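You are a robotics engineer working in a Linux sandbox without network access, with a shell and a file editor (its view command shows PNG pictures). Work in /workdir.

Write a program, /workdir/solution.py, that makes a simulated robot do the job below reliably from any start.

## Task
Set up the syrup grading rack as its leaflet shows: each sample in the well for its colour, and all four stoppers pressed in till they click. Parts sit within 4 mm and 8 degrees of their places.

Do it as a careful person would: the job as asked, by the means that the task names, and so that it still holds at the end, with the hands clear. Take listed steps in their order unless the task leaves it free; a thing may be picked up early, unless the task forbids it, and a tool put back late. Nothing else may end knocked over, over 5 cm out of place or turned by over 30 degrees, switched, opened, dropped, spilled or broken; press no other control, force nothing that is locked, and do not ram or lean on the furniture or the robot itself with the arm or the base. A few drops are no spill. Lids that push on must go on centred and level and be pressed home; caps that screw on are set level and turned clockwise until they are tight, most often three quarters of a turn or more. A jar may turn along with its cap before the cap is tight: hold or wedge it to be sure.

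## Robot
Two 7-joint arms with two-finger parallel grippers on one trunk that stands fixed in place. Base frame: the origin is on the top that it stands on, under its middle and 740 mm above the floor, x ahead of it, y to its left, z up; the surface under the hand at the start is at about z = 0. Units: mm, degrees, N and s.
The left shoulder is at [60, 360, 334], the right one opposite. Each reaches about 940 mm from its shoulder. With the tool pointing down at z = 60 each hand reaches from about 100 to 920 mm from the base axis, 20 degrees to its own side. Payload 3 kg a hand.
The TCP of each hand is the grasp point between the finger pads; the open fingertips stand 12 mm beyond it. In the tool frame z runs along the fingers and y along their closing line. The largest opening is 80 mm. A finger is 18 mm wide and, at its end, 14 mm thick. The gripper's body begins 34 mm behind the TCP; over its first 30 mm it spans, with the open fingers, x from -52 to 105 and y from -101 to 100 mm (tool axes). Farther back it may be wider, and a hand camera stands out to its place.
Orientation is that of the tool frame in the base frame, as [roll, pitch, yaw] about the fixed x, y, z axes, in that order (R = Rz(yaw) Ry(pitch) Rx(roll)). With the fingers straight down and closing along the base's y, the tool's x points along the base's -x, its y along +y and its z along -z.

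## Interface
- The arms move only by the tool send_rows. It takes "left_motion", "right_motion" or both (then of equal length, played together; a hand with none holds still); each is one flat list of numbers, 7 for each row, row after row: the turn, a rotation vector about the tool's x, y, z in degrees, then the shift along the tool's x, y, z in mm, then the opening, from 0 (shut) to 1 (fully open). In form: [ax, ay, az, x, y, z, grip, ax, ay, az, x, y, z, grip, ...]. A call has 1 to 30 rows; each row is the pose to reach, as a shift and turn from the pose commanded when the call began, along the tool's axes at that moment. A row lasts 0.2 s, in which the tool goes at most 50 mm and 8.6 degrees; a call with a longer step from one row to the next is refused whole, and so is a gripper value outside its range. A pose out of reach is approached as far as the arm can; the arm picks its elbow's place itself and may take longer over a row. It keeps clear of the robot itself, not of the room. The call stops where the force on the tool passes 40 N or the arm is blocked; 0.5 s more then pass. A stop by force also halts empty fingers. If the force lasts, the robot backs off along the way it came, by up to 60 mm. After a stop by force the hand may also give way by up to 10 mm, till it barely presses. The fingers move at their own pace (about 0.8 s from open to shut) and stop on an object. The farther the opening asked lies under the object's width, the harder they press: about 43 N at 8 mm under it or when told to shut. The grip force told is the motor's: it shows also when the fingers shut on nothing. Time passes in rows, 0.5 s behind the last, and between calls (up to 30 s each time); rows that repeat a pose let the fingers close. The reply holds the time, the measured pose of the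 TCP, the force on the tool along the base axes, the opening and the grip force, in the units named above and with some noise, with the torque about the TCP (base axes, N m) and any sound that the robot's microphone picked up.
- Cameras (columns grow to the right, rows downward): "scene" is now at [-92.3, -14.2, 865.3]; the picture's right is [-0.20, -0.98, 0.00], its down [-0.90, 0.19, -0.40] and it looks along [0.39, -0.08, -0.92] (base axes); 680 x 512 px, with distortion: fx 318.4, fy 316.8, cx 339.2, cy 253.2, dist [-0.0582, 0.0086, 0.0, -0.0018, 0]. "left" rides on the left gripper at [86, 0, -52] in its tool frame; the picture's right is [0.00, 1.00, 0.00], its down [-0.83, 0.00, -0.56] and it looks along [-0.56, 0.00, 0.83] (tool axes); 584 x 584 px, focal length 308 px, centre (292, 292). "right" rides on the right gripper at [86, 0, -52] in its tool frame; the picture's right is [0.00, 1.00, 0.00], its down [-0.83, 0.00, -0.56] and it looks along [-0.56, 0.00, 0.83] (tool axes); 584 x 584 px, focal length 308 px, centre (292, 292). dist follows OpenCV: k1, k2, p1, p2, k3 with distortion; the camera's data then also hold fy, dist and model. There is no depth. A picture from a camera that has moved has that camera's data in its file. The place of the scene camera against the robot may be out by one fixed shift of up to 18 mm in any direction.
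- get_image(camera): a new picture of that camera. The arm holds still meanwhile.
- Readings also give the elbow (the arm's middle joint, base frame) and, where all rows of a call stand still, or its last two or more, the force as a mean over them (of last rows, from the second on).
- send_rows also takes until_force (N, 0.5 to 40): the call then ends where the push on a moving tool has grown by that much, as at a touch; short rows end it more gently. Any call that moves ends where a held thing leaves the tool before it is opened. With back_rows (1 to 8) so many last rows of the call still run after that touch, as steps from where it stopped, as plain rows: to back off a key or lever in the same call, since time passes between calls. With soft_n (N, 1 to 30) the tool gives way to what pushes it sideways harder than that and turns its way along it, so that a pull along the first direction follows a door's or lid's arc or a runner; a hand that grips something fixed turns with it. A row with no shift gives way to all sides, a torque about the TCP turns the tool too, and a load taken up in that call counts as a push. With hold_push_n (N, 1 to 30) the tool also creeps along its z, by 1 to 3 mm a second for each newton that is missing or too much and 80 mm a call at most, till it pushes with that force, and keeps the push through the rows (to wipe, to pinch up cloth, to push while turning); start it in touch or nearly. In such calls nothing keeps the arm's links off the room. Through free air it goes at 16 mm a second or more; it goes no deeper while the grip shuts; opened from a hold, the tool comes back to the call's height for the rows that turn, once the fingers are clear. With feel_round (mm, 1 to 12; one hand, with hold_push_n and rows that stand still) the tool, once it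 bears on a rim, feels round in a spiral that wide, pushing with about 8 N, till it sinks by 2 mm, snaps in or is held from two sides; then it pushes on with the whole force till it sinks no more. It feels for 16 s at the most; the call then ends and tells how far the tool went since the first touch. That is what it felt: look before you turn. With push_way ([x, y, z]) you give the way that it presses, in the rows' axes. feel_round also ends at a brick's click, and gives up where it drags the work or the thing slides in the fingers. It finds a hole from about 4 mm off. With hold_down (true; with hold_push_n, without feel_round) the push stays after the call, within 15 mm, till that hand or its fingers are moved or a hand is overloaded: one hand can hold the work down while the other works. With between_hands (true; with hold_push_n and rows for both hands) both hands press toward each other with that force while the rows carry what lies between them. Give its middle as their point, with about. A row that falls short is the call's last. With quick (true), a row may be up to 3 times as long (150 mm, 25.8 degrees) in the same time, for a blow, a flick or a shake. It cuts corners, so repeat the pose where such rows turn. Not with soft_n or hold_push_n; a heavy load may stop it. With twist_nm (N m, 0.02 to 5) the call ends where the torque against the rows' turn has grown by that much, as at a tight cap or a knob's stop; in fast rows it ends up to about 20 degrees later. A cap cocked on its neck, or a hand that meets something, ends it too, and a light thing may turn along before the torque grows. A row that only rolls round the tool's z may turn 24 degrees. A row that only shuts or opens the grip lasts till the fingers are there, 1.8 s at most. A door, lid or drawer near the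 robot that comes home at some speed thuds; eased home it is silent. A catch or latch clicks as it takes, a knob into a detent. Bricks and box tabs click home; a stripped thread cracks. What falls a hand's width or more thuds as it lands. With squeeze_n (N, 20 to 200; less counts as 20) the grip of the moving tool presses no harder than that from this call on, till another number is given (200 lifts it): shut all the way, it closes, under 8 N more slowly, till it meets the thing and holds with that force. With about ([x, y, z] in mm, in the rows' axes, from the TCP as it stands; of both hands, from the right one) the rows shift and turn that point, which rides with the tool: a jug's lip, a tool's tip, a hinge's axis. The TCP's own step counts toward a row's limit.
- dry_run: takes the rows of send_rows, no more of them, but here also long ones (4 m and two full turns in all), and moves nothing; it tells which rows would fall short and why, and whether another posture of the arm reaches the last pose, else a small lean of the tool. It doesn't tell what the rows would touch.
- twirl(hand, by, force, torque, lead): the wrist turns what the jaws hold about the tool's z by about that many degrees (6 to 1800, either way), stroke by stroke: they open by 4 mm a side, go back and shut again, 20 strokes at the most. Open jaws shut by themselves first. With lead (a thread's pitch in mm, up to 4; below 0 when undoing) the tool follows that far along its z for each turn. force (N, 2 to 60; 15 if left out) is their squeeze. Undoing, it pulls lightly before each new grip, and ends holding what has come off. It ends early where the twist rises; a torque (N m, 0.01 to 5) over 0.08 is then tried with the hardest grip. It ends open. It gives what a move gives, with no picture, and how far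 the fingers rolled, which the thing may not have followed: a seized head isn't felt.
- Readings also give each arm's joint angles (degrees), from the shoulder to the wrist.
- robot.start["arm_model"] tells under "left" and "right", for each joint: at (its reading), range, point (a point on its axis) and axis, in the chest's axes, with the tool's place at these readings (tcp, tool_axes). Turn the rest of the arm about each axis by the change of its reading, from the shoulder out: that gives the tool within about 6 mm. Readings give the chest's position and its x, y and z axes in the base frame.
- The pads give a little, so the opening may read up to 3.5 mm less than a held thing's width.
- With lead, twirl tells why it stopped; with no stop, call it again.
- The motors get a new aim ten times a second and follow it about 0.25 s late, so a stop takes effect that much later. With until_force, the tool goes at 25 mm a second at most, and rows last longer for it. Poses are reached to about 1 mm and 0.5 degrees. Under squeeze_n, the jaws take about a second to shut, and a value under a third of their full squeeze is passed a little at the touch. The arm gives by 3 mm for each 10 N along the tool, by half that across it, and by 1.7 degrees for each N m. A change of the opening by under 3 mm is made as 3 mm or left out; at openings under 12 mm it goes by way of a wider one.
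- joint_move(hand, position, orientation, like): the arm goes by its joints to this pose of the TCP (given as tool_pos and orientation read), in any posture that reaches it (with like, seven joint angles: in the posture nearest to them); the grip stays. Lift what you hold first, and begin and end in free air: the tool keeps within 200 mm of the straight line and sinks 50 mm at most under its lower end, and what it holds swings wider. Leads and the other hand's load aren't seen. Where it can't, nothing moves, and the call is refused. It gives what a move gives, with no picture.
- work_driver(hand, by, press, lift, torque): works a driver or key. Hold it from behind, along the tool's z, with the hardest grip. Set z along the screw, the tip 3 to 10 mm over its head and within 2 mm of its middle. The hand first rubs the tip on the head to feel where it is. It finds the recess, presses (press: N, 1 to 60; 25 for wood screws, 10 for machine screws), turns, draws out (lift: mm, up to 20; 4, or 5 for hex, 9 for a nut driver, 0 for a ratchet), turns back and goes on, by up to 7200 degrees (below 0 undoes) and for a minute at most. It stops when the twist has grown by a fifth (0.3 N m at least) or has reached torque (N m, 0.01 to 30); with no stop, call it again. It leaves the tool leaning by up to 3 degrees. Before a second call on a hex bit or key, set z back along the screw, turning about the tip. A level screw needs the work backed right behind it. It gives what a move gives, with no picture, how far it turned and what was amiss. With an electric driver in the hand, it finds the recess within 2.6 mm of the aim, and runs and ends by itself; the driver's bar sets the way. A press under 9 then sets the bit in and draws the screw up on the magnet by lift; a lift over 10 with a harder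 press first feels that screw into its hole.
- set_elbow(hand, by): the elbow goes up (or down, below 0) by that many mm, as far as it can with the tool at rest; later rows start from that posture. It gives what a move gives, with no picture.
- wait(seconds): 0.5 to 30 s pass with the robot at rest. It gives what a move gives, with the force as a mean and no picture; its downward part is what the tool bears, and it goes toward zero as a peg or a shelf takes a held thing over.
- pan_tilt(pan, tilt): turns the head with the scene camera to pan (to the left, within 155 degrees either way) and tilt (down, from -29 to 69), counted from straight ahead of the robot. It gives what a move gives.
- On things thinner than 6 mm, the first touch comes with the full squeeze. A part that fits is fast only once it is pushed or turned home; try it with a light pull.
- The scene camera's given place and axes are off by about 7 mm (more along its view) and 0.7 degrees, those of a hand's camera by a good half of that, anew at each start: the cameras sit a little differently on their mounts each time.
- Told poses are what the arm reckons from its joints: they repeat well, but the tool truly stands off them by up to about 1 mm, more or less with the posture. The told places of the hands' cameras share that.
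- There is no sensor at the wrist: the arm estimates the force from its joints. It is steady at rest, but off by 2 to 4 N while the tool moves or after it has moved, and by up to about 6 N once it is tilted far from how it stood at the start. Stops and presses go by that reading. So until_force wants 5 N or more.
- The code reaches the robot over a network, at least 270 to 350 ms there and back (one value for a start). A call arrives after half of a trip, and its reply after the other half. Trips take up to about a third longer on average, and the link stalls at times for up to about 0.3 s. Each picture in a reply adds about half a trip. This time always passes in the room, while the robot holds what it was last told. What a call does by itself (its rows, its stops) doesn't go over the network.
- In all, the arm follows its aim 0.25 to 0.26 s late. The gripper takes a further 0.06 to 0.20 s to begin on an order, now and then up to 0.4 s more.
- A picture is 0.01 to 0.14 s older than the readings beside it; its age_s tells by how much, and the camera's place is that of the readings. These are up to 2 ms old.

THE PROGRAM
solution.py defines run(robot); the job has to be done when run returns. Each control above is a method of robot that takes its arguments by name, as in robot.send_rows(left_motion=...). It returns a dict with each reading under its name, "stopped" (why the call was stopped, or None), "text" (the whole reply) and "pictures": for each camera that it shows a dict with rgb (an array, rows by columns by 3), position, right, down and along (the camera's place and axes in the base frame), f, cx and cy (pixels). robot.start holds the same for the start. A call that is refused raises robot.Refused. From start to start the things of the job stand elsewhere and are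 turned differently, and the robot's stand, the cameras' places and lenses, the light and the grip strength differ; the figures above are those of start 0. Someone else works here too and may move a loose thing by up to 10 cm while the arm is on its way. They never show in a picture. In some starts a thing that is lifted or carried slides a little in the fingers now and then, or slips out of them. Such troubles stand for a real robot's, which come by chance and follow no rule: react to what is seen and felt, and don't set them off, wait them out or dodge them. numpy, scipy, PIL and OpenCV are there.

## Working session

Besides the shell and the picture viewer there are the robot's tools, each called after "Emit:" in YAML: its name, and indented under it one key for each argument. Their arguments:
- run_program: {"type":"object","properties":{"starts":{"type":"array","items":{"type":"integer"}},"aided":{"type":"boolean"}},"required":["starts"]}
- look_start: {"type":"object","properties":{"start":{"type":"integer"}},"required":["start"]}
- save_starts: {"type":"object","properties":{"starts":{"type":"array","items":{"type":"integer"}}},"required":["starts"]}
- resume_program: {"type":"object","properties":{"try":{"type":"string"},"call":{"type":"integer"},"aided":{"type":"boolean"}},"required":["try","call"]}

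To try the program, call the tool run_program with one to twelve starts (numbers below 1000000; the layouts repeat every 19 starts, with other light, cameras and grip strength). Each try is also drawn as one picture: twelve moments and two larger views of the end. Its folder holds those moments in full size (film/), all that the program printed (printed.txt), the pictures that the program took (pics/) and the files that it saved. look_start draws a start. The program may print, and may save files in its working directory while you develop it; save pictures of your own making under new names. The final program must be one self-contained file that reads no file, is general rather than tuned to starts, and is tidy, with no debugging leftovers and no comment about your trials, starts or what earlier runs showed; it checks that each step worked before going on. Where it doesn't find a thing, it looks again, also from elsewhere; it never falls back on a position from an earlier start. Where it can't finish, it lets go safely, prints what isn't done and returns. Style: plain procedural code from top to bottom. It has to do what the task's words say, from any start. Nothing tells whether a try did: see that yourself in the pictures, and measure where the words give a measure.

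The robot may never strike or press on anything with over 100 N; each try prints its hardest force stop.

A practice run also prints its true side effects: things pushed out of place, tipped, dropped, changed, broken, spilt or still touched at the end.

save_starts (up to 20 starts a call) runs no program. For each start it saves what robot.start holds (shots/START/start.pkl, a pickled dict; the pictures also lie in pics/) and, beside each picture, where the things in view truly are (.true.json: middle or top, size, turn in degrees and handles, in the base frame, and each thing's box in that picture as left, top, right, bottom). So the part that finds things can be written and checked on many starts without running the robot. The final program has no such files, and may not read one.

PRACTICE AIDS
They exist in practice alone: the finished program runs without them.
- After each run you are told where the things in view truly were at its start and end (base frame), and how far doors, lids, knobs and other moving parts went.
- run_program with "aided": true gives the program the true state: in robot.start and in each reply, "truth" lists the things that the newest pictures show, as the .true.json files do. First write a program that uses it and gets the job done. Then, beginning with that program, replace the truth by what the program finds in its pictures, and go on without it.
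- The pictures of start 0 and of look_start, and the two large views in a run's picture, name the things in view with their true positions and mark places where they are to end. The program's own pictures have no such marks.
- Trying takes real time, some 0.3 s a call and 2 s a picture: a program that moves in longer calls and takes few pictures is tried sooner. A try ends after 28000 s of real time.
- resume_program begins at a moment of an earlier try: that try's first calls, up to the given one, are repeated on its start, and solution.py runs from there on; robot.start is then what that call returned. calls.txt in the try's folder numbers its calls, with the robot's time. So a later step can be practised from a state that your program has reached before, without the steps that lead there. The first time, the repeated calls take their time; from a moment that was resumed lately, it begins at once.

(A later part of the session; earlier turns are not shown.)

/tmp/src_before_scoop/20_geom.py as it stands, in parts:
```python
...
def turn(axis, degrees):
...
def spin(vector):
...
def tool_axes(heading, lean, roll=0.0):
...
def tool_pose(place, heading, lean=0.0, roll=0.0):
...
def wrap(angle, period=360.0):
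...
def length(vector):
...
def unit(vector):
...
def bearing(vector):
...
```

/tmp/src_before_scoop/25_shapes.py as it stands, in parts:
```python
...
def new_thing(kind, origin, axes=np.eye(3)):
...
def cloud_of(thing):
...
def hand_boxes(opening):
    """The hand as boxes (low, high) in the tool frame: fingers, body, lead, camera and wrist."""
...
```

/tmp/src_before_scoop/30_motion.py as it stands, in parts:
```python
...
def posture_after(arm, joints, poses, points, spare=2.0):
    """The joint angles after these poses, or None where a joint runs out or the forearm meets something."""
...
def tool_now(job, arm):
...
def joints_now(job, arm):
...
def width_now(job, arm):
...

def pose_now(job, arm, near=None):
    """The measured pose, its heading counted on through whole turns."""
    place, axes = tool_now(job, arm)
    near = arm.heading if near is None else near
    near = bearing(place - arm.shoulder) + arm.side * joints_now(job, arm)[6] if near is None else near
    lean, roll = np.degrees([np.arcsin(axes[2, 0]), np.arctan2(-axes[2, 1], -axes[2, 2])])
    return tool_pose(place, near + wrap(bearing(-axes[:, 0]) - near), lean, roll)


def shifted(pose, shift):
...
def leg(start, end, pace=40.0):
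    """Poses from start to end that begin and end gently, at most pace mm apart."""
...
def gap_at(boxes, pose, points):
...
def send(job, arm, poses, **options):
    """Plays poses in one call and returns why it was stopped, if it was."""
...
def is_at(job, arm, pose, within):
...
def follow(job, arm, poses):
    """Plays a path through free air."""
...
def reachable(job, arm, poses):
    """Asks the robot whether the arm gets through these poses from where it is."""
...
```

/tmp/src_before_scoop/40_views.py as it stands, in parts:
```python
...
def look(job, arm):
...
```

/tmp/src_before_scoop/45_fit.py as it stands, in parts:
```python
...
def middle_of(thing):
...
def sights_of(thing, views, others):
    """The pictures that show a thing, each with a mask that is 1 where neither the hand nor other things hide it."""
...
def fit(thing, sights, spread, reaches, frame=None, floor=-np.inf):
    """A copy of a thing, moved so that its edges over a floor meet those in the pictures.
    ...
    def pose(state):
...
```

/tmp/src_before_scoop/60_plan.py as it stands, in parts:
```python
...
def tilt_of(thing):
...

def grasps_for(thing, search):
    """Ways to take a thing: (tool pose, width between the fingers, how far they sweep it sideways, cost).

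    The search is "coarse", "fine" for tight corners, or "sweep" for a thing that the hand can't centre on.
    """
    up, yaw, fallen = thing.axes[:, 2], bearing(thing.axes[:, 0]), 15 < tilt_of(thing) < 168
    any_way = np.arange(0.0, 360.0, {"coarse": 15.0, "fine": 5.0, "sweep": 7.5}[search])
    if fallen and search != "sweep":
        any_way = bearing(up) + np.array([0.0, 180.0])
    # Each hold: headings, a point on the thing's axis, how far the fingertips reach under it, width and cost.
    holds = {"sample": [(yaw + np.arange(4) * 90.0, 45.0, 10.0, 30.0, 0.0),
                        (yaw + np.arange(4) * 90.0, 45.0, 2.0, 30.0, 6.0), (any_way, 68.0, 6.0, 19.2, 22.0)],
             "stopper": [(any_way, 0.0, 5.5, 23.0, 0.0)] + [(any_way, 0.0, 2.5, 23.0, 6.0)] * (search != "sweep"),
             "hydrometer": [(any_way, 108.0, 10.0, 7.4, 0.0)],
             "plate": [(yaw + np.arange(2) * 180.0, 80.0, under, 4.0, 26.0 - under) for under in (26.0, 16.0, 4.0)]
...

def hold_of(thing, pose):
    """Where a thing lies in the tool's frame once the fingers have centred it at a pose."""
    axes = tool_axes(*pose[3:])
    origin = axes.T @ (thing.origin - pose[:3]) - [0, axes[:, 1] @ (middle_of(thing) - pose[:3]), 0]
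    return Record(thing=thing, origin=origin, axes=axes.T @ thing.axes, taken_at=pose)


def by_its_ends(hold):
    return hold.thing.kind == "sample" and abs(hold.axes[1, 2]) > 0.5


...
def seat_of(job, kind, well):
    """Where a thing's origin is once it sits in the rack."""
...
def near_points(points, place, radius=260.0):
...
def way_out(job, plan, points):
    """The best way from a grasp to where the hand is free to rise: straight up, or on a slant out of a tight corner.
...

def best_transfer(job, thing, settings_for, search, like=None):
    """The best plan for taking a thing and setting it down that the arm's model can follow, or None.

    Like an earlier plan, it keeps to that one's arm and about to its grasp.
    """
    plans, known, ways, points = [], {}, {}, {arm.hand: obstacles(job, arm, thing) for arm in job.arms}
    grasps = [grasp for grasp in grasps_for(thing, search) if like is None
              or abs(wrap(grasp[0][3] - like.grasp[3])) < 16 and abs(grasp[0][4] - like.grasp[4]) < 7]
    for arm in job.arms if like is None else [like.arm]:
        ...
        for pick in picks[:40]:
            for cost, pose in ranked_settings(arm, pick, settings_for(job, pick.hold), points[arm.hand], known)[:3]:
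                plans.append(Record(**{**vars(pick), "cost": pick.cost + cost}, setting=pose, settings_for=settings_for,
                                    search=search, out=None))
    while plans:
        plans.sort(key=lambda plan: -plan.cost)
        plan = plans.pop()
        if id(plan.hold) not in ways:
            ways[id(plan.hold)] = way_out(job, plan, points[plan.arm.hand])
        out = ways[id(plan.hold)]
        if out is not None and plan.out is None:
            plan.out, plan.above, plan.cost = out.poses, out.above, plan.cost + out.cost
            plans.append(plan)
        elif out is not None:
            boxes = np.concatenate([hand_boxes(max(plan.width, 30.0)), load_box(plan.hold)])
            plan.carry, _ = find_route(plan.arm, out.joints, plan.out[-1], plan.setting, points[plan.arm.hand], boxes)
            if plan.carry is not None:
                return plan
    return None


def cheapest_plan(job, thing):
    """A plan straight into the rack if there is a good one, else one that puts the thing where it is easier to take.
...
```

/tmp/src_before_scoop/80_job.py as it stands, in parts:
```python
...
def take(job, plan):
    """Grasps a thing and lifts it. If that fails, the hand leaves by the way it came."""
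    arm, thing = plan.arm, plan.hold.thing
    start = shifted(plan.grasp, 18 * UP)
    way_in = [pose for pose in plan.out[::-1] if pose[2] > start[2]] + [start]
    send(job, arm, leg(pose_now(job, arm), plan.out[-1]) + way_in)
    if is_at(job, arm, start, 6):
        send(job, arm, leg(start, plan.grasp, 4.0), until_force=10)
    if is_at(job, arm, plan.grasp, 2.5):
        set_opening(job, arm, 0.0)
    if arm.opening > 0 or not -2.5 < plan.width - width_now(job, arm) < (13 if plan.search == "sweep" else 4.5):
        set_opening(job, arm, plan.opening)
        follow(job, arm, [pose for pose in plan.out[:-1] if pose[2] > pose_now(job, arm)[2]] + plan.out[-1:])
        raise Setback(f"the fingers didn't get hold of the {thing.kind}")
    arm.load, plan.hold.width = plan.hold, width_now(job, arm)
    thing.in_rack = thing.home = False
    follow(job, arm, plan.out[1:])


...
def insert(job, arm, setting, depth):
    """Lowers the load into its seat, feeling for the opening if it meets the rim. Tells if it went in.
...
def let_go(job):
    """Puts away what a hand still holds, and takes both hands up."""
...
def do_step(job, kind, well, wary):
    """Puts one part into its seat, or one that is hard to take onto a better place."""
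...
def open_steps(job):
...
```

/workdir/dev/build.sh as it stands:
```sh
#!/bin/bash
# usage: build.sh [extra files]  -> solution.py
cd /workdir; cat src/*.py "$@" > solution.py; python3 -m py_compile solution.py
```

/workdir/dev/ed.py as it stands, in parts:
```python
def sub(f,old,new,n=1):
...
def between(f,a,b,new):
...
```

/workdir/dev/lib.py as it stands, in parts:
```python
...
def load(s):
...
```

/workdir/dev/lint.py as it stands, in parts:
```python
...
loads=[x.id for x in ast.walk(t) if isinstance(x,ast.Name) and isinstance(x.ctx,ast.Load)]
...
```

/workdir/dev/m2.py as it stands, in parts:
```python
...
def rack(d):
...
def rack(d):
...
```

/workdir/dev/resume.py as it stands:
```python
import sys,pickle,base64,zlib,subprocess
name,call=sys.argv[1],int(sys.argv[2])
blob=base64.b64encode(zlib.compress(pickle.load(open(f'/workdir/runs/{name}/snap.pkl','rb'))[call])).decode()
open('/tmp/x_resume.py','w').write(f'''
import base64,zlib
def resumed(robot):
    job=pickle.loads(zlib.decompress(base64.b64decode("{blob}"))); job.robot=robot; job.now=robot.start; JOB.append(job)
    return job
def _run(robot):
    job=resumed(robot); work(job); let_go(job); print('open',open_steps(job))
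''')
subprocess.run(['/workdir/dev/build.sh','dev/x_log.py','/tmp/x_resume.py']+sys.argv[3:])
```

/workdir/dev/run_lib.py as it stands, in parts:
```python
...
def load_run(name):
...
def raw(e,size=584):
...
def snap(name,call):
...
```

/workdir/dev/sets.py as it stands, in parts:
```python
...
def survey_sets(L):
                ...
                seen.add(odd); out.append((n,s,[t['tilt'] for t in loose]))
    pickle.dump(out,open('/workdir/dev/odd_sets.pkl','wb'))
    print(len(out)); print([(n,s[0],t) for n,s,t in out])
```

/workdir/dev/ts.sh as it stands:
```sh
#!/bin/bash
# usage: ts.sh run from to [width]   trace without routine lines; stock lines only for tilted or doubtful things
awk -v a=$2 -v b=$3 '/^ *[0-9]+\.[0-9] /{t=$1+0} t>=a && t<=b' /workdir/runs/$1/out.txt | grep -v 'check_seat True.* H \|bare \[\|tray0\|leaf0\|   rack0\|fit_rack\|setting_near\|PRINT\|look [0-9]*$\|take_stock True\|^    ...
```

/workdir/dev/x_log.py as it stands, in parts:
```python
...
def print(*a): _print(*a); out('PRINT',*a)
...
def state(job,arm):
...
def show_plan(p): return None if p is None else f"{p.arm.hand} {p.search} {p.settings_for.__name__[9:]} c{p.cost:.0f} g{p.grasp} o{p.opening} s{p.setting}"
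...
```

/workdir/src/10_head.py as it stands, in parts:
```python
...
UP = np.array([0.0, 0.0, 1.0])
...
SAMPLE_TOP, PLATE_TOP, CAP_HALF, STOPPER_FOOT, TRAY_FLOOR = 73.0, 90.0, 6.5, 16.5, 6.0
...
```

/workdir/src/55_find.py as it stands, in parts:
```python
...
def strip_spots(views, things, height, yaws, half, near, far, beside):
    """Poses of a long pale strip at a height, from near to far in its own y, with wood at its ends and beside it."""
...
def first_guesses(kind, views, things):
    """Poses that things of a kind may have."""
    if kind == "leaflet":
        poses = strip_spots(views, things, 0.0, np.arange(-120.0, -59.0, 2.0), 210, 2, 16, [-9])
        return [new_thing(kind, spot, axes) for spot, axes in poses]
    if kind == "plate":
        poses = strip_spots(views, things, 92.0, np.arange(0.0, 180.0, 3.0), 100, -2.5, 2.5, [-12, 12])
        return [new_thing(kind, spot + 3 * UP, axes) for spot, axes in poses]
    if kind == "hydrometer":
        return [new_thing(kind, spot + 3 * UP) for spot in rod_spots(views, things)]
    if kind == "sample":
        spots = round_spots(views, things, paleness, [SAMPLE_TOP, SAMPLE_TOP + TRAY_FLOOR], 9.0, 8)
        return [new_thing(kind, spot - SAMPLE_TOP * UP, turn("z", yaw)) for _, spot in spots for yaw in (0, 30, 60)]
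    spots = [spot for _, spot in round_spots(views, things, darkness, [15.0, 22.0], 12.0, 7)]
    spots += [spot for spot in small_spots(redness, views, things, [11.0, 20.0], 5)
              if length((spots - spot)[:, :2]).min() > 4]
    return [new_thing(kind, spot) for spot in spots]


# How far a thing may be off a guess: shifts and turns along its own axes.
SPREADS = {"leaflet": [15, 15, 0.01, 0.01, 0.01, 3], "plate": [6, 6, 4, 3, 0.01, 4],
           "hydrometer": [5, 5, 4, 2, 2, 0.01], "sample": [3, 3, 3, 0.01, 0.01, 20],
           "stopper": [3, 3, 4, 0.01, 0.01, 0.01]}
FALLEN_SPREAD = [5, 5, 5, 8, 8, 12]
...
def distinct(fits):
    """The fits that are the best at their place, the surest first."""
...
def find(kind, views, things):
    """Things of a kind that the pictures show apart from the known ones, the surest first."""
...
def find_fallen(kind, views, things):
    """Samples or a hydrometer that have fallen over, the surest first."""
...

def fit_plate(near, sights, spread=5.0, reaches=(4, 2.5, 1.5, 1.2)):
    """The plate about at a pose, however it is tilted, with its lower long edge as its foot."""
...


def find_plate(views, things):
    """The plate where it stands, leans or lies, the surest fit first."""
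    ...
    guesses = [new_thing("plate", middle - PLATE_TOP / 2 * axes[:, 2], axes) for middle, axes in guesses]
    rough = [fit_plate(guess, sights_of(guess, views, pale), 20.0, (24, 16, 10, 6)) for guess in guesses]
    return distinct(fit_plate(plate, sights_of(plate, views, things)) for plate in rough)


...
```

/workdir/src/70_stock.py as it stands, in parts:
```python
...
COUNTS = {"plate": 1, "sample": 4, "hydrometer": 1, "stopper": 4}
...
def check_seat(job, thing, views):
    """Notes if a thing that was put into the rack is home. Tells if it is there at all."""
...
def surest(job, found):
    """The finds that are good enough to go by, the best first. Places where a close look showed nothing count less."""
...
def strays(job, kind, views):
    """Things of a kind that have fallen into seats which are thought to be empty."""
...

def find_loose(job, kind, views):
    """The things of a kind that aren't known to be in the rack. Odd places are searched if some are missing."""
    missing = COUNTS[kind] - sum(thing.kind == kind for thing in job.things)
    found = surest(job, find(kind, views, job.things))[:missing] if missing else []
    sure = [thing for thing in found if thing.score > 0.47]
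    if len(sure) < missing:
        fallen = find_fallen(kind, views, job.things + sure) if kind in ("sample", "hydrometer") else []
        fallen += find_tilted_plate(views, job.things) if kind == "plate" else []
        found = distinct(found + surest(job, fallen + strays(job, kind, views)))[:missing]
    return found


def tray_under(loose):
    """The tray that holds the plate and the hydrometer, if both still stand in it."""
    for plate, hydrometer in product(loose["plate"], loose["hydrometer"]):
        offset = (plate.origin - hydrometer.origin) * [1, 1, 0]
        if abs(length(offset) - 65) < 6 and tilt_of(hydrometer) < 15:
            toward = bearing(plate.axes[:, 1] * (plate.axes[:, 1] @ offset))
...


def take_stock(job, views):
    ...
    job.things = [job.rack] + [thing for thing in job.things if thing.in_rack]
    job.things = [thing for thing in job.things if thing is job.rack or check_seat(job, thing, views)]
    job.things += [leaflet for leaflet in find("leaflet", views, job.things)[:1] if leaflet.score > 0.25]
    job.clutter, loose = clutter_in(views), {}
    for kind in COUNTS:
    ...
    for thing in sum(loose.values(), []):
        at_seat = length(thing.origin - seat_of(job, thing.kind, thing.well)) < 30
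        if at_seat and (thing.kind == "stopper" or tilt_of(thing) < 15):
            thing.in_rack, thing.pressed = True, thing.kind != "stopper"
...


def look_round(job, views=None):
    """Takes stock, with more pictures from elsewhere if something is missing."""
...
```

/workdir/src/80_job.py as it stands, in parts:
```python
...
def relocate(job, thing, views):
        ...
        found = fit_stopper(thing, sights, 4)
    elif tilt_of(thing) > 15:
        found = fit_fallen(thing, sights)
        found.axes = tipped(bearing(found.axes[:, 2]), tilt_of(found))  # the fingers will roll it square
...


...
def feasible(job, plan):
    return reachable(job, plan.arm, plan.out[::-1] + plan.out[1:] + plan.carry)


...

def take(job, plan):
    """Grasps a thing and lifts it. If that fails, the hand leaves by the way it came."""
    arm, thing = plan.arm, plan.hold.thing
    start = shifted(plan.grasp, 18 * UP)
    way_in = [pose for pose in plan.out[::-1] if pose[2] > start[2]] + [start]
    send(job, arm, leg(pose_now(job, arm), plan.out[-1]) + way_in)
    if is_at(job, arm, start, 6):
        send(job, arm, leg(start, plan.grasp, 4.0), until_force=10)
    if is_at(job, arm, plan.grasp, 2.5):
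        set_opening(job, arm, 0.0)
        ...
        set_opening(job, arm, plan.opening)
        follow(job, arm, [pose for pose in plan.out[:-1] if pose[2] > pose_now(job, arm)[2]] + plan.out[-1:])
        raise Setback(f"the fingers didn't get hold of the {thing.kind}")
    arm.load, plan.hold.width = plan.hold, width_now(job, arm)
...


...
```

```bash
cd /workdir; python3 - <<'EOF'
import sys; sys.path.insert(0,'/workdir/dev')
from ed import *
# finder: one for the plate
sub('55_find.py','''    if kind == "plate":
        poses = strip_spots(views, things, 92.0, np.arange(0.0, 180.0, 3.0), 100, -2.5, 2.5, [-12, 12])
        return [new_thing(kind, spot + 3 * UP, axes) for spot, axes in poses]
''','')
sub('55_find.py','''SPREADS = {"leaflet": [15, 15, 0.01, 0.01, 0.01, 3], "plate": [6, 6, 4, 3, 0.01, 4],
           "hydrometer": [5, 5, 4, 2, 2, 0.01], "sample": [3, 3, 3, 0.01, 0.01, 20],
           "stopper": [3, 3, 4, 0.01, 0.01, 0.01]}''','''SPREADS = {"leaflet": [15, 15, 0.01, 0.01, 0.01, 3], "plate": [5, 5, 5, 5, 5, 5],
           "hydrometer": [5, 5, 4, 2, 2, 0.01], "sample": [3, 3, 3, 0.01, 0.01, 20],
           "stopper": [3, 3, 4, 0.01, 0.01, 0.01]}''')
between('55_find.py','def fit_plate','def find_plate','')
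sub('55_find.py','''    rough = [fit_plate(guess, sights_of(guess, views, pale), 20.0, (24, 16, 10, 6)) for guess in guesses]
    return distinct(fit_plate(plate, sights_of(plate, views, things)) for plate in rough)
''','''    rough = [fit(guess, sights_of(guess, views, pale), [20] * 6, (24, 16, 10, 6)) for guess in guesses]
    for plate in rough:
        if plate.axes[2, 2] < 0:
            plate.origin, plate.axes = plate.origin + PLATE_TOP * plate.axes[:, 2], plate.axes @ turn("x", 180)
    return distinct(fit(plate, sights_of(plate, views, things), SPREADS["plate"], (4, 2.5, 1.5)) for plate in rough)
''')
between('70_stock.py','def find_loose','def tray_under','''def find_loose(job, kind, views):
    """The things of a kind that aren't known to be in the rack. Odd places are searched if some are missing."""
    missing = COUNTS[kind] - sum(thing.kind == kind for thing in job.things)
    if not missing:
        return []
    if kind == "plate":
        return surest(job, find_plate(views, job.things) + strays(job, kind, views))[:1]
    found = surest(job, find(kind, views, job.things))[:missing]
    sure = [thing for thing in found if thing.score > 0.47]
    if len(sure) < missing:
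        fallen = find_fallen(kind, views, job.things + sure) if kind != "stopper" else []
        found = distinct(found + surest(job, fallen + strays(job, kind, views)))[:missing]
    return found


''')
sub('70_stock.py','''    job.things = [thing for thing in job.things if thing is job.rack or check_seat(job, thing, views)]
''','''    job.things = [thing for thing in job.things
                  if thing is job.rack or check_seat(job, thing, views) and (thing.home or thing.kind != "plate")]
''')
sub('70_stock.py','''        at_seat = length(thing.origin - seat_of(job, thing.kind, thing.well)) < 30
''','''        at_seat = length(thing.origin - seat_of(job, thing.kind, thing.well)) < (8 if thing.kind == "plate" else 30)
''')
sub('70_stock.py','''if abs(length(offset) - 65) < 6 and tilt_of(hydrometer) < 15:''','''if abs(length(offset) - 65) < 6 and max(tilt_of(hydrometer), tilt_of(plate)) < 15:''')
# poses
sub('30_motion.py','''def pose_now(job, arm, near=None):
    """The measured pose, its heading counted on through whole turns."""
    place, axes = tool_now(job, arm)
    near = arm.heading if near is None else near
    near = bearing(place - arm.shoulder) + arm.side * joints_now(job, arm)[6] if near is None else near
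    lean, roll = np.degrees([np.arcsin(axes[2, 0]), np.arctan2(-axes[2, 1], -axes[2, 2])])
    return tool_pose(place, near + wrap(bearing(-axes[:, 0]) - near), lean, roll)
''','''def pose_of(place, axes, near):
    """The pose of a tool at a place with these axes, its heading counted on through whole turns to be near another."""
    lean, roll = np.degrees([np.arcsin(axes[2, 0]), np.arctan2(-axes[2, 1], -axes[2, 2])])
    return tool_pose(place, near + wrap(bearing(-axes[:, 0]) - near), lean, roll)


def pose_now(job, arm, near=None):
    place, axes = tool_now(job, arm)
    near = arm.heading if near is None else near
    near = bearing(place - arm.shoulder) + arm.side * joints_now(job, arm)[6] if near is None else near
    return pose_of(place, axes, near)
''')
# planning
sub('60_plan.py','''def grasps_for(thing, search):''','''def toppled(thing):
    return thing.kind == "plate" and abs(thing.axes[2, 1]) > 0.2


def stood_up(plate, place):
    """A toppled plate as it would stand on the long edge that is nearer to a place."""
    along, feet = plate.axes[:, 0], [plate.origin, plate.origin + PLATE_TOP * plate.axes[:, 2]]
    up = unit(UP - along[2] * along)
    axes = np.array([along, np.cross(up, along), up]).T
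    return new_thing("plate", min(feet, key=lambda foot: abs((place - foot) @ axes[:, 1])), axes)


def raising_grasps(plate):
    """Ways to take a toppled plate once it is stood up."""
    standing = [stood_up(plate, plate.origin + height * plate.axes[:, 2]) for height in (0, PLATE_TOP)]
    return [(tool_pose(stood.origin + stood.axes @ [along, 0, 70], bearing(stood.axes[:, 0]) + half_turn, lean),
             4.0, 38.0, abs(along) / 10)
            for stood, along, half_turn, lean in product(standing, range(-80, 81, 20), (0, 180), (0, 14))]


def grasps_for(thing, search):''')
sub('60_plan.py','''    up, yaw, fallen = thing.axes[:, 2], bearing(thing.axes[:, 0]), 15 < tilt_of(thing) < 168
    any_way''','''    if toppled(thing):
        return raising_grasps(thing)
    up, yaw, fallen = thing.axes[:, 2], bearing(thing.axes[:, 0]), 15 < tilt_of(thing) < 168
    any_way''')
between('60_plan.py','def hold_of','def by_its_ends','''def hold_of(thing, pose):
    """Where a thing lies in the tool's frame once the fingers have centred and squared it at a pose."""
    axes, taken = tool_axes(*pose[3:]), stood_up(thing, pose[:3]) if toppled(thing) else thing
    hold = Record(thing=thing, origin=axes.T @ (taken.origin - pose[:3]), axes=axes.T @ taken.axes, taken_at=pose)
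    hold.origin[1] = -SAMPLE_TOP / 2 * hold.axes[1, 2] * by_its_ends(hold)
    return hold


''')
sub('60_plan.py','''def best_transfer(job''','''def way_down(plan, out):
    """The way in to a grasp that retraces the way out: poses through free air, and one to go on to by touch."""
    start = shifted(plan.grasp, 18 * UP)
    return Record(free=[pose for pose in out.poses[::-1] if pose[2] > start[2]] + [start], entry=plan.grasp, arc=[],
                  cost=0.0)


def way_under(plan, out, points):
    """The best way in to a grasp of a toppled plate, or None.

    The open hand rolls over, puts its lower finger under the plate's edge and raises that in an arc, till the plate
    leans on the finger steeply enough to be shut upright.
    """
    plate, boxes, points, ways = plan.hold.thing, hand_boxes(80.0), near_points(points, plan.grasp, 360.0), []
    stood = stood_up(plate, plan.grasp[:3])
    up, lying = stood.axes[:, 2], middle_of(plate) - stood.origin
    hinge = unit(np.cross(up, lying))
    outward = np.cross(hinge, up)
    tilt, rim = max(25.0, np.degrees(np.arctan2(lying @ outward, lying @ up))), PLATE_TOP * up + 2 * outward

    def pose_at(tilt, roll, overlap, gap):
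        from_rim = plan.grasp[:3] - stood.origin - rim + (gap - 38) * outward + (32 - overlap) * up
        place = stood.origin + spin(tilt * hinge) @ rim + spin(roll * hinge) @ from_rim
        return pose_of(place, spin(roll * hinge) @ tool_axes(*plan.grasp[3:]), plan.grasp[3])

    for roll, overlap in product((42, 34, 26, 18, 0), (16, 11, 7, 4)):
        start, entry = pose_at(tilt, roll, -8, 4), pose_at(tilt, roll, overlap, 4)
        over = shifted(start, 35 * UP)
        free = leg(out.poses[-1], over, 20.0) + leg(over, start, 12.0)
        arc = [pose_at(angle, roll * min(1, (angle - 25) / 35), overlap, 0) for angle in np.linspace(tilt, 25, 14)]
        arc += leg(arc[-1], plan.grasp, 5.0)
        gap = min(gap_at(boxes, pose, points) for pose in [entry] + arc[:8:2])
        if gap > 1.5 and roll < tilt - 20 and tilt - roll < 75:
            cost = 60 / gap + 3 * (16 - overlap) + 2 * max(0.0, tilt - roll - 42)
            ways.append(Record(free=[out.poses[-1]] + free, entry=entry, arc=arc, cost=cost))
    with_plate = np.vstack([points, cloud_of(plate)])
    return next((way_in for way_in in sorted(ways, key=lambda way_in: way_in.cost)
                 if all(gap_at(boxes, pose, with_plate) > 2.5 for pose in way_in.free)
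                 and posture_after(plan.arm, out.joints, way_in.free + [way_in.entry] + way_in.arc, points) is not None),
                None)


def ways_for(job, plan, points):
    """The way out from a grasp, with the way in to it, or None."""
    out = way_out(job, plan, points)
    if out is not None:
        out.way_in = way_under(plan, out, points) if toppled(plan.hold.thing) else way_down(plan, out)
    return out if out is not None and out.way_in is not None else None


def best_transfer(job''')
sub('60_plan.py','''            ways[id(plan.hold)] = way_out(job, plan, points[plan.arm.hand])''','''            ways[id(plan.hold)] = ways_for(job, plan, points[plan.arm.hand])''')
sub('60_plan.py','''            plan.out, plan.above, plan.cost = out.poses, out.above, plan.cost + out.cost
''','''            plan.way_in, plan.out, plan.above = out.way_in, out.poses, out.above
            plan.cost += out.cost + out.way_in.cost
''')
sub('80_job.py','''    elif tilt_of(thing) > 15:
        found = fit_fallen''','''    elif tilt_of(thing) > 15 and thing.kind != "plate":
        found = fit_fallen''')
sub('80_job.py','''    return reachable(job, plan.arm, plan.out[::-1] + plan.out[1:] + plan.carry)''','''    way_in = plan.way_in
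    return reachable(job, plan.arm, way_in.free + [way_in.entry] + way_in.arc + plan.out[1:] + plan.carry)''')
between('80_job.py','def take(job','    if is_at(job, arm, plan.grasp, 2.5):','''def take(job, plan):
    """Grasps a thing and lifts it. If that fails, the hand leaves by the way it came."""
    arm, thing, way_in = plan.arm, plan.hold.thing, plan.way_in
    send(job, arm, leg(pose_now(job, arm), way_in.free[0]) + way_in.free[1:])
    if is_at(job, arm, way_in.free[-1], 6):
        send(job, arm, leg(way_in.free[-1], way_in.entry, 4.0), until_force=10)
    if way_in.arc and is_at(job, arm, way_in.entry, 9):
        follow(job, arm, [pose for pose in way_in.arc if pose[2] > pose_now(job, arm)[2]])
''')
sub('80_job.py','''        follow(job, arm, [pose for pose in plan.out[:-1] if pose[2] > pose_now(job, arm)[2]] + plan.out[-1:])
''','''        back = plan.out if is_at(job, arm, plan.grasp, 10) else way_in.free[::-1]
        follow(job, arm, [pose for pose in back[:-1] if pose[2] > pose_now(job, arm)[2]] + back[-1:])
''')
EOF
dev/build.sh; python3 dev/lint.py; cat > dev/t_scoop.py <<'EOF'
from sets import *
import warnings; warnings.simplefilter('ignore')
for n in sys.argv[1:]:
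    job,L=load_run(n); s=survey_sets(L)[-1]; views=[L[i]['view'] for i in s]
    S=pickle.load(open(f'/workdir/runs/{n}/snap.pkl','rb')); j=pickle.loads(S[max(S)]); j.tried=[]; j.doubted=[]
    j.things=[t for t in j.things if t.kind!='plate']; p=find_loose(j,'plate',views)[0]; j.things.append(p)
    t0=time.time(); c,plan=cheapest_plan(j,p)
    print(n,f'{time.time()-t0:.0f}s tilt {tilt_of(p):.0f}',show_plan(plan))
    if plan: print('    entry',plan.way_in.entry,'cost',round(plan.way_in.cost),'hold',plan.hold.origin,'arc end',plan.way_in.arc[13:14])
EOF
cd dev; export OMP_NUM_THREADS=1; (python3 t_scoop.py 033_start{158,161,162,163,165} > /tmp/a.txt 2>&1 &  python3 t_scoop.py 033_start{166,167} 028_start121 030_start139 > /tmp/b.txt 2>&1; wait); cat /tmp/a.txt /tmp/b.txt
```

```text
unused top ['run']
attrs never read set()
2055 lines; long: [1404]
033_start158 4s tilt 83 None
033_start161 1s tilt 64 left coarse in_rack c24 g[ 417.  -199.7   83.4 -102.     0.     0. ] o80.0 s[412.4  58.6  86.  -92.6  -1.1   0. ] j[ 57.  39.  -0. 100.   0.  41. -44.]
    entry [ 463.6 -209.1   63.4 -101.5    0.1   26. ] cost 4 hold [ 1.3 -0.  70. ] arc end [array([ 416.8, -199.7,   90.1, -102. ,   -0. ,    0. ])]
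033_start162 0s tilt 2 right coarse in_rack c26 g[ 397.3 -140.6   81.8   90.     0.     0. ] o22.0 s[376.7 151.1  91.9  85.6  -0.1   0. ] j[ 33.   8.   0. 155.   0.  16. -57.]
    entry [ 397.3 -140.6   81.8   90.     0.     0. ] cost 0 hold [ 0.1  0.  75.9] arc end []
033_start163 3s tilt 69 right coarse in_rack c35 g[ 428.5 -115.8   84.5   63.4    0.     0. ] o80.0 s[400.3  98.5  86.   92.7   2.    0. ] j[ 34.  12.   0. 148.   0.  20. -30.]
    entry [381.9 -91.6  62.1  62.3  -0.3  34. ] cost 4 hold [-62.4  -0.   67.9] arc end [array([ 428.6, -116.1,   91.3,   63.4,   -0. ,   -0. ])]
033_start165 17s tilt 65 None
033_start166 7s tilt 72 left coarse in_rack c66 g[355.6 -86.   72.6   3.7   0.    0. ] o80.0 s[360.3 -21.8  86.   27.5   0.5   0. ] j[ 56.  24.   0. 130.   0.  26.  60.]
    entry [ 359.3 -136.7   35.3    3.9   -0.   -18. ] cost 34 hold [-0.7  0.  70. ] arc end [array([355.6, -85.8,  79.4,   3.7,  -0. ,  -0. ])]
033_start167 0s tilt 16 left coarse in_rack c31 g[ 410.8 -259.7  106.7  -94.8   12.     0. ] o22.0 s[437.9 -56.8  94.  -95.3  -3.8   0. ] j[ 64.  51.  -2.  73.  -5.  66. -30.]
    entry [ 410.8 -259.7  106.7  -94.8   12.     0. ] cost 0 hold [ 7.3  0.  77.7] arc end []
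028_start121 12s tilt 90 right coarse in_rack c122 g[309.7 -41.4  84.2   0.5   0.    0. ] o80.0 s[293.9 -92.3  86.  -15.1   0.1   0. ] j[ 52.   8.   0. 155.   0.  17.  51.]
    entry [309.3  16.8  31.2   0.5  -0.   18. ] cost 98 hold [-0.1 -0.  70. ] arc end [array([309.7, -41.6, 103. ,   0.5,  -0. ,  -0. ])]
030_start139 2s tilt 83 right coarse in_rack c37 g[ 292.8 -120.4   96.6   82.7   14.     0. ] o80.0 s[287.8 115.3  86.   21.8   6.2   0. ] j[ 50.   0.  -2. 160. -15.  32. -22.]
    entry [ 351.7 -133.4   57.2   86.9   12.4  -42.7] cost 5 hold [-67.2   0.   63.1] arc end [array([ 292.7, -119.5,  103.3,   82.7,   14. ,   -0. ])]
```

```bash
cd /workdir; cat > dev/x_once.py <<'EOF'

TRIES=(3,)
_follow=follow
def follow(job,arm,poses):
    _follow(job,arm,poses)
    if STACK[-1:]==['take'] and arm.opening==80: out('FOLLOW',state(job,arm)); look(job,arm); out('   true',[(t['centre'],t['tilt'],t['turn'] if 'turn' in t else '') for t in TRUTH if 'plate' in t['name']])
def _run(robot):
    job=resumed(robot); job.tried=[]
    for k in range(3):
        try: do_step(job,'plate',0,True)
        except Setback as e: print('plate:',e); let_go(job); look_round(job)
        if not open_steps(job): break
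    let_go(job); print('open',open_steps(job))
EOF
python3 dev/resume.py 033_start161 319 dev/x_once.py
```

```text
(no output)
```

Emit:
resume_program:
  try: "033_start161"
  call: 319
  aided: true

```text
start 161: the program ran to its end; ended at 655 s after 27 calls; force stops 0; side effects: none; picture: runs/034_start161/film.png
truly, at the start (base frame, mm): grading rack middle [385.0, 37.0, 20.0], turned -93.0 degrees; golden syrup sample middle [339.0, 298.0, 43.0], turned 28.0 degrees; amber syrup sample middle [258.0, 333.0, 43.0], turned -163.0 degrees; dark syrup sample middle [341.0, 367.0, 43.0], turned -24.0 degrees; very dark syrup sample middle [328.0, 241.0, 43.0], turned -18.0 degrees; hydrometer middle [356.0, -254.0, 72.0], turned -82.0 degrees; backing plate middle [420.0, -245.0, 51.0], turned -82.0 degrees; stopper middle [278.0, -65.0, 12.0], turned 127.0 degrees; stopper middle [166.0, -246.0, 12.0], turned -48.0 degrees; stopper middle [295.0, -263.0, 18.0], turned 121.0 degrees; stopper middle [199.0, -298.0, 12.0], turned -80.0 degrees; syrup grading leaflet middle [591.0, 44.0, 133.0], turned -92.0 degrees; stopper tray middle [353.0, -255.0, 15.0], turned -82.0 degrees
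truly, at the end (base frame, mm): grading rack middle [385.0, 37.0, 20.0], turned -93.0 degrees; golden syrup sample middle [377.0, 144.0, 53.0], turned -3.0 degrees; amber syrup sample middle [374.0, 89.0, 53.0], turned 87.0 degrees; dark syrup sample middle [372.0, 34.0, 53.0], turned 178.0 degrees; very dark syrup sample middle [370.0, -22.0, 53.0], turned -2.0 degrees; hydrometer middle [367.0, -75.0, 82.0], turned -83.0 degrees; backing plate middle [412.0, 57.0, 61.0], turned -92.0 degrees; stopper middle [377.0, 144.0, 91.0], turned 129.0 degrees; stopper middle [372.0, 34.0, 91.0], turned -55.0 degrees; stopper middle [374.0, 89.0, 91.0], turned 120.0 degrees; stopper middle [370.0, -22.0, 91.0], turned -97.0 degrees; syrup grading leaflet middle [591.0, 44.0, 133.0], turned -92.0 degrees; sample tray middle [330.0, 295.0, 6.0], turned -90.0 degrees; stopper tray middle [350.0, -255.0, 15.0], turned -81.0 degrees
open []
```

```bash
cd /workdir; dev/ts.sh 034_start161 0 2000 200; python3 dev/resume.py 033_start166 448 dev/x_once.py
```

```text
 601.0 STEP ('plate', 0) call 0
 601.0 plan_for plat0 [417.3 -198.3 13.4] t64 s0.86 err[0.7 0.9 0.2] t63 backin left coarse in_rack c24 g[417 -199.6 83.4 -102 0 0 ] o80.0 s[412.4 58.6 86 -92.6 -1.1 0 ]
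 618.3 relocate plat0 [416.3 -198.8 13 ] t63 s0.86 err[-0.5 0.4 0.3] t63 backin
 618.3 prepare left fine in_rack c23 g[416.1 -199.9 83 -102.2 0 0 ] o80.0 s[412.4 58.6 86 -92.6 -1 0 ]
 629.9 FOLLOW [416.4 -199.9 83.1 -102.1 0.2 0.1] F[0.6, 1.4, -0.3] w80.0 
 629.9 true [([436.0, -204.0, 51.0], 25, '')]
 634.9 take [416.3 -199.6 138.2 -102 -0.3 0 ] F[0.6, 1.8, -1.9] w4.0 
 638.2 look_at_load plat0 [453.1 56.9 63.8] t0 s0.86 err[0.2 0.8 2.8] t1 backin
 646.5 lower [412.5 58.4 89.3 -92.4 -1.4 0 ] F[0.8, 1.4, -0.6] w4.0 : F
```

Emit:
resume_program:
  try: "033_start166"
  call: 448
  aided: true

```text
start 166: the program ran to its end; ended at 1048 s after 75 calls; force stops 0; side effects: none; picture: runs/035_start166/film.png
truly, at the start (base frame, mm): grading rack middle [328.0, -8.0, 20.0], turned -152.0 degrees; golden syrup sample middle [353.0, 236.0, 43.0], turned 152.0 degrees; amber syrup sample middle [273.0, 332.0, 43.0], turned 51.0 degrees; dark syrup sample middle [374.0, 317.0, 43.0], turned 147.0 degrees; very dark syrup sample middle [286.0, 233.0, 43.0], turned -148.0 degrees; hydrometer middle [333.0, -250.0, 72.0], turned -90.0 degrees; backing plate middle [396.0, -250.0, 51.0], turned -90.0 degrees; stopper middle [315.0, -185.0, 18.0], turned -37.0 degrees; stopper middle [190.0, -190.0, 15.0], turned -98.0 degrees; stopper middle [270.0, -276.0, 18.0], turned 180.0 degrees; stopper middle [164.0, -188.0, 12.0], turned 58.0 degrees; syrup grading leaflet middle [588.0, 14.0, 133.0], turned -92.0 degrees; stopper tray middle [330.0, -250.0, 15.0], turned -90.0 degrees
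truly, at the end (base frame, mm): grading rack middle [328.0, -8.0, 20.0], turned -152.0 degrees; golden syrup sample middle [415.0, 51.0, 53.0], turned 117.0 degrees; amber syrup sample middle [366.0, 25.0, 53.0], turned 27.0 degrees; dark syrup sample middle [319.0, 0.0, 53.0], turned 118.0 degrees; very dark syrup sample middle [269.0, -24.0, 53.0], turned -152.0 degrees; hydrometer middle [223.0, -49.0, 82.0], turned -88.0 degrees; backing plate middle [365.0, -115.0, 11.0], turned 17.0 degrees; stopper middle [415.0, 51.0, 91.0], turned -37.0 degrees; stopper middle [269.0, -24.0, 91.0], turned -119.0 degrees; stopper middle [366.0, 25.0, 91.0], turned -176.0 degrees; stopper middle [319.0, 0.0, 91.0], turned 52.0 degrees; stopper tray middle [326.0, -251.0, 15.0], turned -90.0 degrees; syrup grading leaflet middle [588.0, 14.0, 133.0], turned -92.0 degrees
plate: the plate slipped out of the fingers
plate: neither hand gets at the plate at [352. -72.   7.]
plate: neither hand gets at the plate at [352. -72.   7.]
open [('plate', 0, 'the backing plate')]
```

```bash
cd /workdir; dev/ts.sh 035_start166 0 960 220; cat > dev/v_last.py <<'EOF'
from run_lib import *
from PIL import Image
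job,L=load_run(sys.argv[1]); idx=[int(a) for a in sys.argv[2:]]
ims=[raw(L[i],400) for i in idx]
Image.fromarray(np.hstack(ims)).save('/tmp/v.png')
EOF
grep -n "look [0-9]" runs/035_start166/out.txt | head -5; cd dev; python3 v_last.py 035_start166 1 2 3
```

```text
 877.4 STEP ('plate', 0) call 0
 877.4 plan_for plat0 [356.3 -85.9 2.6] t72 s0.85 err[-0.1 0.3 1.3] t73 backin left coarse in_rack c66 g[355.6 -86 72.6 3.7 0 0 ] o80.0 s[360.3 -21.8 86 27.5 0.5 0 ]
 900.9 relocate plat0 [356.1 -85.7 1.9] t73 s0.85 err[-0.2 0.5 0.4] t73 backin
 900.9 prepare left fine in_rack c71 g[355.9 -85.7 71.9 3.7 0 0 ] o80.0 s[360.3 -21.8 86 27.5 0.2 0 ]
 912.9 FOLLOW [356.4 -85.9 71.9 3.6 0.1 -0.2] F[-0.2, -1.3, 0.7] w80.0 
 912.9 true [([365.0, -115.0, 11.0], 83, '')]
 917.7 take [355.8 -85.3 126.2 3.6 0.1 -0.3] F[-0.2, -0.8, -1.4] w0.0 
 919.8 SETBACK in look_at_load the plate slipped out of the fingers
 plat0 [352.2 -71.8 7.1] t82 s0.84 err[0.1 0.5 2 ] t83 backin
 950.5 STEP ('plate', 0) call 39
 950.5 SETBACK in plan_for neither hand gets at the plate at [352 -72 7.]
3: 898.0     look 0
4: 900.9     look 1
8: 912.9   look 2
11: 919.8     look 3
14: 926.3   look 4
```

View /tmp/v.png

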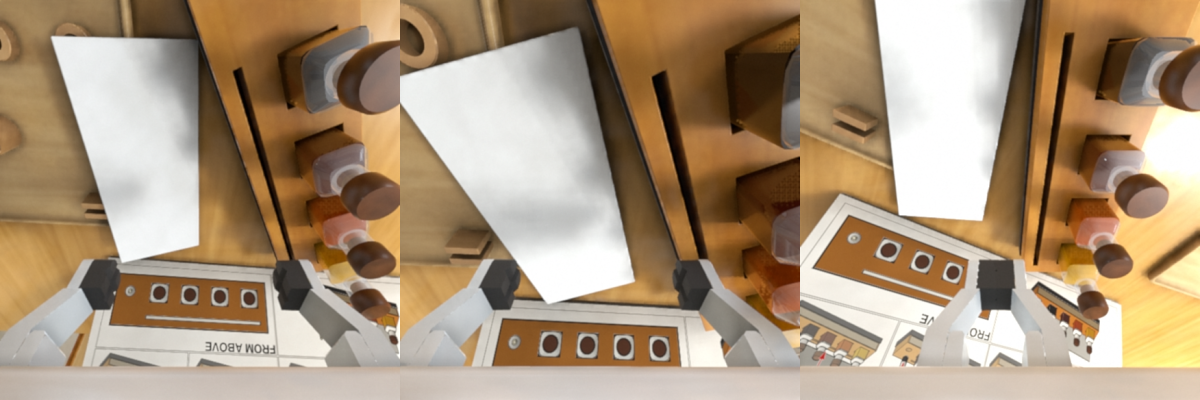

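```bash
cd /workdir; python3 - <<'EOF'
import sys; sys.path.insert(0,'/workdir/dev')
from ed import *
sub('60_plan.py','''    for roll, overlap in product((42, 34, 26, 18, 0), (16, 11, 7, 4)):''','''    for roll, overlap in product((44, 38, 32, 26, 20, 0), (16, 11, 7, 4)):''')
sub('60_plan.py','''        if gap > 1.5 and roll < tilt - 20 and tilt - roll < 75:
            cost = 60 / gap + 3 * (16 - overlap) + 2 * max(0.0, tilt - roll - 42)
''','''        if gap > 1.5 and 20 < tilt - roll < 66:  # the flatter the plate lies, the more roll it takes not to slide off
            cost = 60 / gap + 3 * (16 - overlap) + 7 * max(0.0, 0.47 * tilt - roll)
''')
sub('60_plan.py','''    with_plate = np.vstack([points, cloud_of(plate)])
    return next((way_in for way_in in sorted(ways, key=lambda way_in: way_in.cost)
                 if all(gap_at(boxes, pose, with_plate) > 2.5 for pose in way_in.free)
                 and posture_after(plan.arm, out.joints, way_in.free + [way_in.entry] + way_in.arc, points) is not None),
                None)
''','''    with_plate = np.vstack([points, cloud_of(plate)])
    for way_in in sorted(ways, key=lambda way_in: way_in.cost):
        if all(gap_at(boxes, pose, with_plate) > 2.5 for pose in way_in.free) \\
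                and posture_after(plan.arm, out.joints, poses_of(way_in), points) is not None:
            return way_in
    return None
''')
sub('60_plan.py','''def way_down(plan, out):''','''def poses_of(way_in):
    return way_in.free + [way_in.entry] + way_in.arc


def way_down(plan, out):''')
sub('80_job.py','''    way_in = plan.way_in
    return reachable(job, plan.arm, way_in.free + [way_in.entry] + way_in.arc + plan.out[1:] + plan.carry)''','''    return reachable(job, plan.arm, poses_of(plan.way_in) + plan.out[1:] + plan.carry)''')
sub('80_job.py','''    if arm.opening > 0 or not -2.5 < plan.width - width_now(job, arm) < (13 if plan.search == "sweep" else 4.5):
''','''    narrowest = max(0.4, plan.width - (13 if plan.search == "sweep" else 4.5))
    if arm.opening > 0 or not narrowest < width_now(job, arm) < plan.width + 2.5:
''')
EOF
dev/build.sh; python3 dev/lint.py; cd dev; export OMP_NUM_THREADS=1; (python3 t_scoop.py 033_start{158,161,163} > /tmp/a.txt 2>&1 &  python3 t_scoop.py 033_start166 028_start121 030_start139 > /tmp/b.txt 2>&1; wait); cat /tmp/a.txt /tmp/b.txt; cat t_plans.py
```

```text
unused top ['run']
attrs never read set()
2060 lines; long: []
033_start158 4s tilt 83 None
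033_start161 1s tilt 64 right coarse in_rack c25 g[ 417.  -199.7   83.4   78.     0.     0. ] o80.0 s[412.4  58.6  86.   87.4   1.1   0. ] j[ 24.   7.  -0. 157.  -0.  16. -54.]
    entry [ 465.  -209.5   66.9   78.6   -0.2  -32. ] cost 4 hold [-1.3  0.  70. ] arc end [array([ 416.8, -199.7,   90.1,   78. ,   -0. ,   -0. ])]
033_start163 2s tilt 69 right coarse in_rack c34 g[ 428.5 -115.8   84.5   63.4    0.     0. ] o80.0 s[400.3  98.5  86.   92.7   2.    0. ] j[ 34.  12.   0. 148.   0.  20. -30.]
    entry [380.7 -91.1  64.3  62.2  -0.4  38. ] cost 4 hold [-62.4  -0.   67.9] arc end [array([ 428.6, -116.1,   91.3,   63.4,   -0. ,   -0. ])]
033_start166 14s tilt 72 left coarse in_rack c108 g[415.5 -82.1  73.2   3.7   0.    0. ] o80.0 s[ 307.1  -49.5   86.  -152.5    0.5    0. ] j[ 51.  28.   0. 123.   0.  29.  55.]
    entry [ 419.7 -144.9   57.     4.    -0.1  -38. ] cost 65 hold [59.3  0.  70.6] arc end [array([415.3, -81.9,  91.9,   3.7,  -0. ,  -0. ])]
028_start121 12s tilt 90 None
030_start139 2s tilt 83 right coarse in_rack c38 g[ 292.8 -120.4   96.6   82.7   14.     0. ] o80.0 s[287.8 115.3  86.   21.8   6.2   0. ] j[ 50.   0.  -2. 160. -15.  32. -22.]
    entry [ 352.5 -133.3   58.2   87.1   12.2  -44.8] cost 5 hold [-67.2   0.   63.1] arc end [array([ 292.7, -119.5,  103.3,   82.7,   14. ,   -0. ])]
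import sys,re; sys.path.insert(0,'/workdir/dev')
from run_lib import *
# replans every first step of the given runs and shows those that differ much or take long
for name in sys.argv[1:]:
    S=pickle.load(open(f'/workdir/runs/{name}/snap.pkl','rb')); lines=open(f'/workdir/runs/{name}/out.txt').read().split('\n'); seen=set(); tot=0
    for a,b in zip(lines,lines[1:]):
        m=re.search(r"STEP \('(\w+)', (\d)\) call (\d+)",a); n=re.search(r'plan_for \w+ \[([^\]]*)\].* (left|right) (\w+) (\w+) c(\d+) g\[([^\]]*)\]',b)
        if not(m and n) or (m[1],m[2]) in seen: continue
        seen.add((m[1],m[2])); job=snap(name,int(m[3])); o=np.array(n[1].split(),float)
        th=min((t for t in job.things if t.kind==m[1]),key=lambda t:length(t.origin-o)); th.well=int(m[2]); t0=time.time()
        try: p=plan_for(job,th)
        except Setback as e: print(name,m[1],m[2],'NONE',e); continue
        dt=time.time()-t0; tot+=dt; sp=least_spare(p.arm,p.joints,p.out+p.carry)
        if dt>12 or abs(p.cost-int(n[5]))>3 or sp<6: print(name[4:],m[1][:4],o.round(),f'was {n[2]} {n[4]} c{n[5]} {np.array(n[6].split(),float)[3:]} now {p.arm.hand} {p.settings_for.__name__[9:]} c{p.cost:.0f} {p.grasp[3:]} spare {sp:.1f} {dt:.0f}s',flush=True)
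    print(name,'total %.0f s'%tot,flush=True)
```

```bash
cd /workdir; dev/build.sh; cp solution.py /tmp/solution_036.py; md5sum solution.py
```

```text
7235b055752de7f9d2f6a8f4fa3bdeb3  solution.py
```

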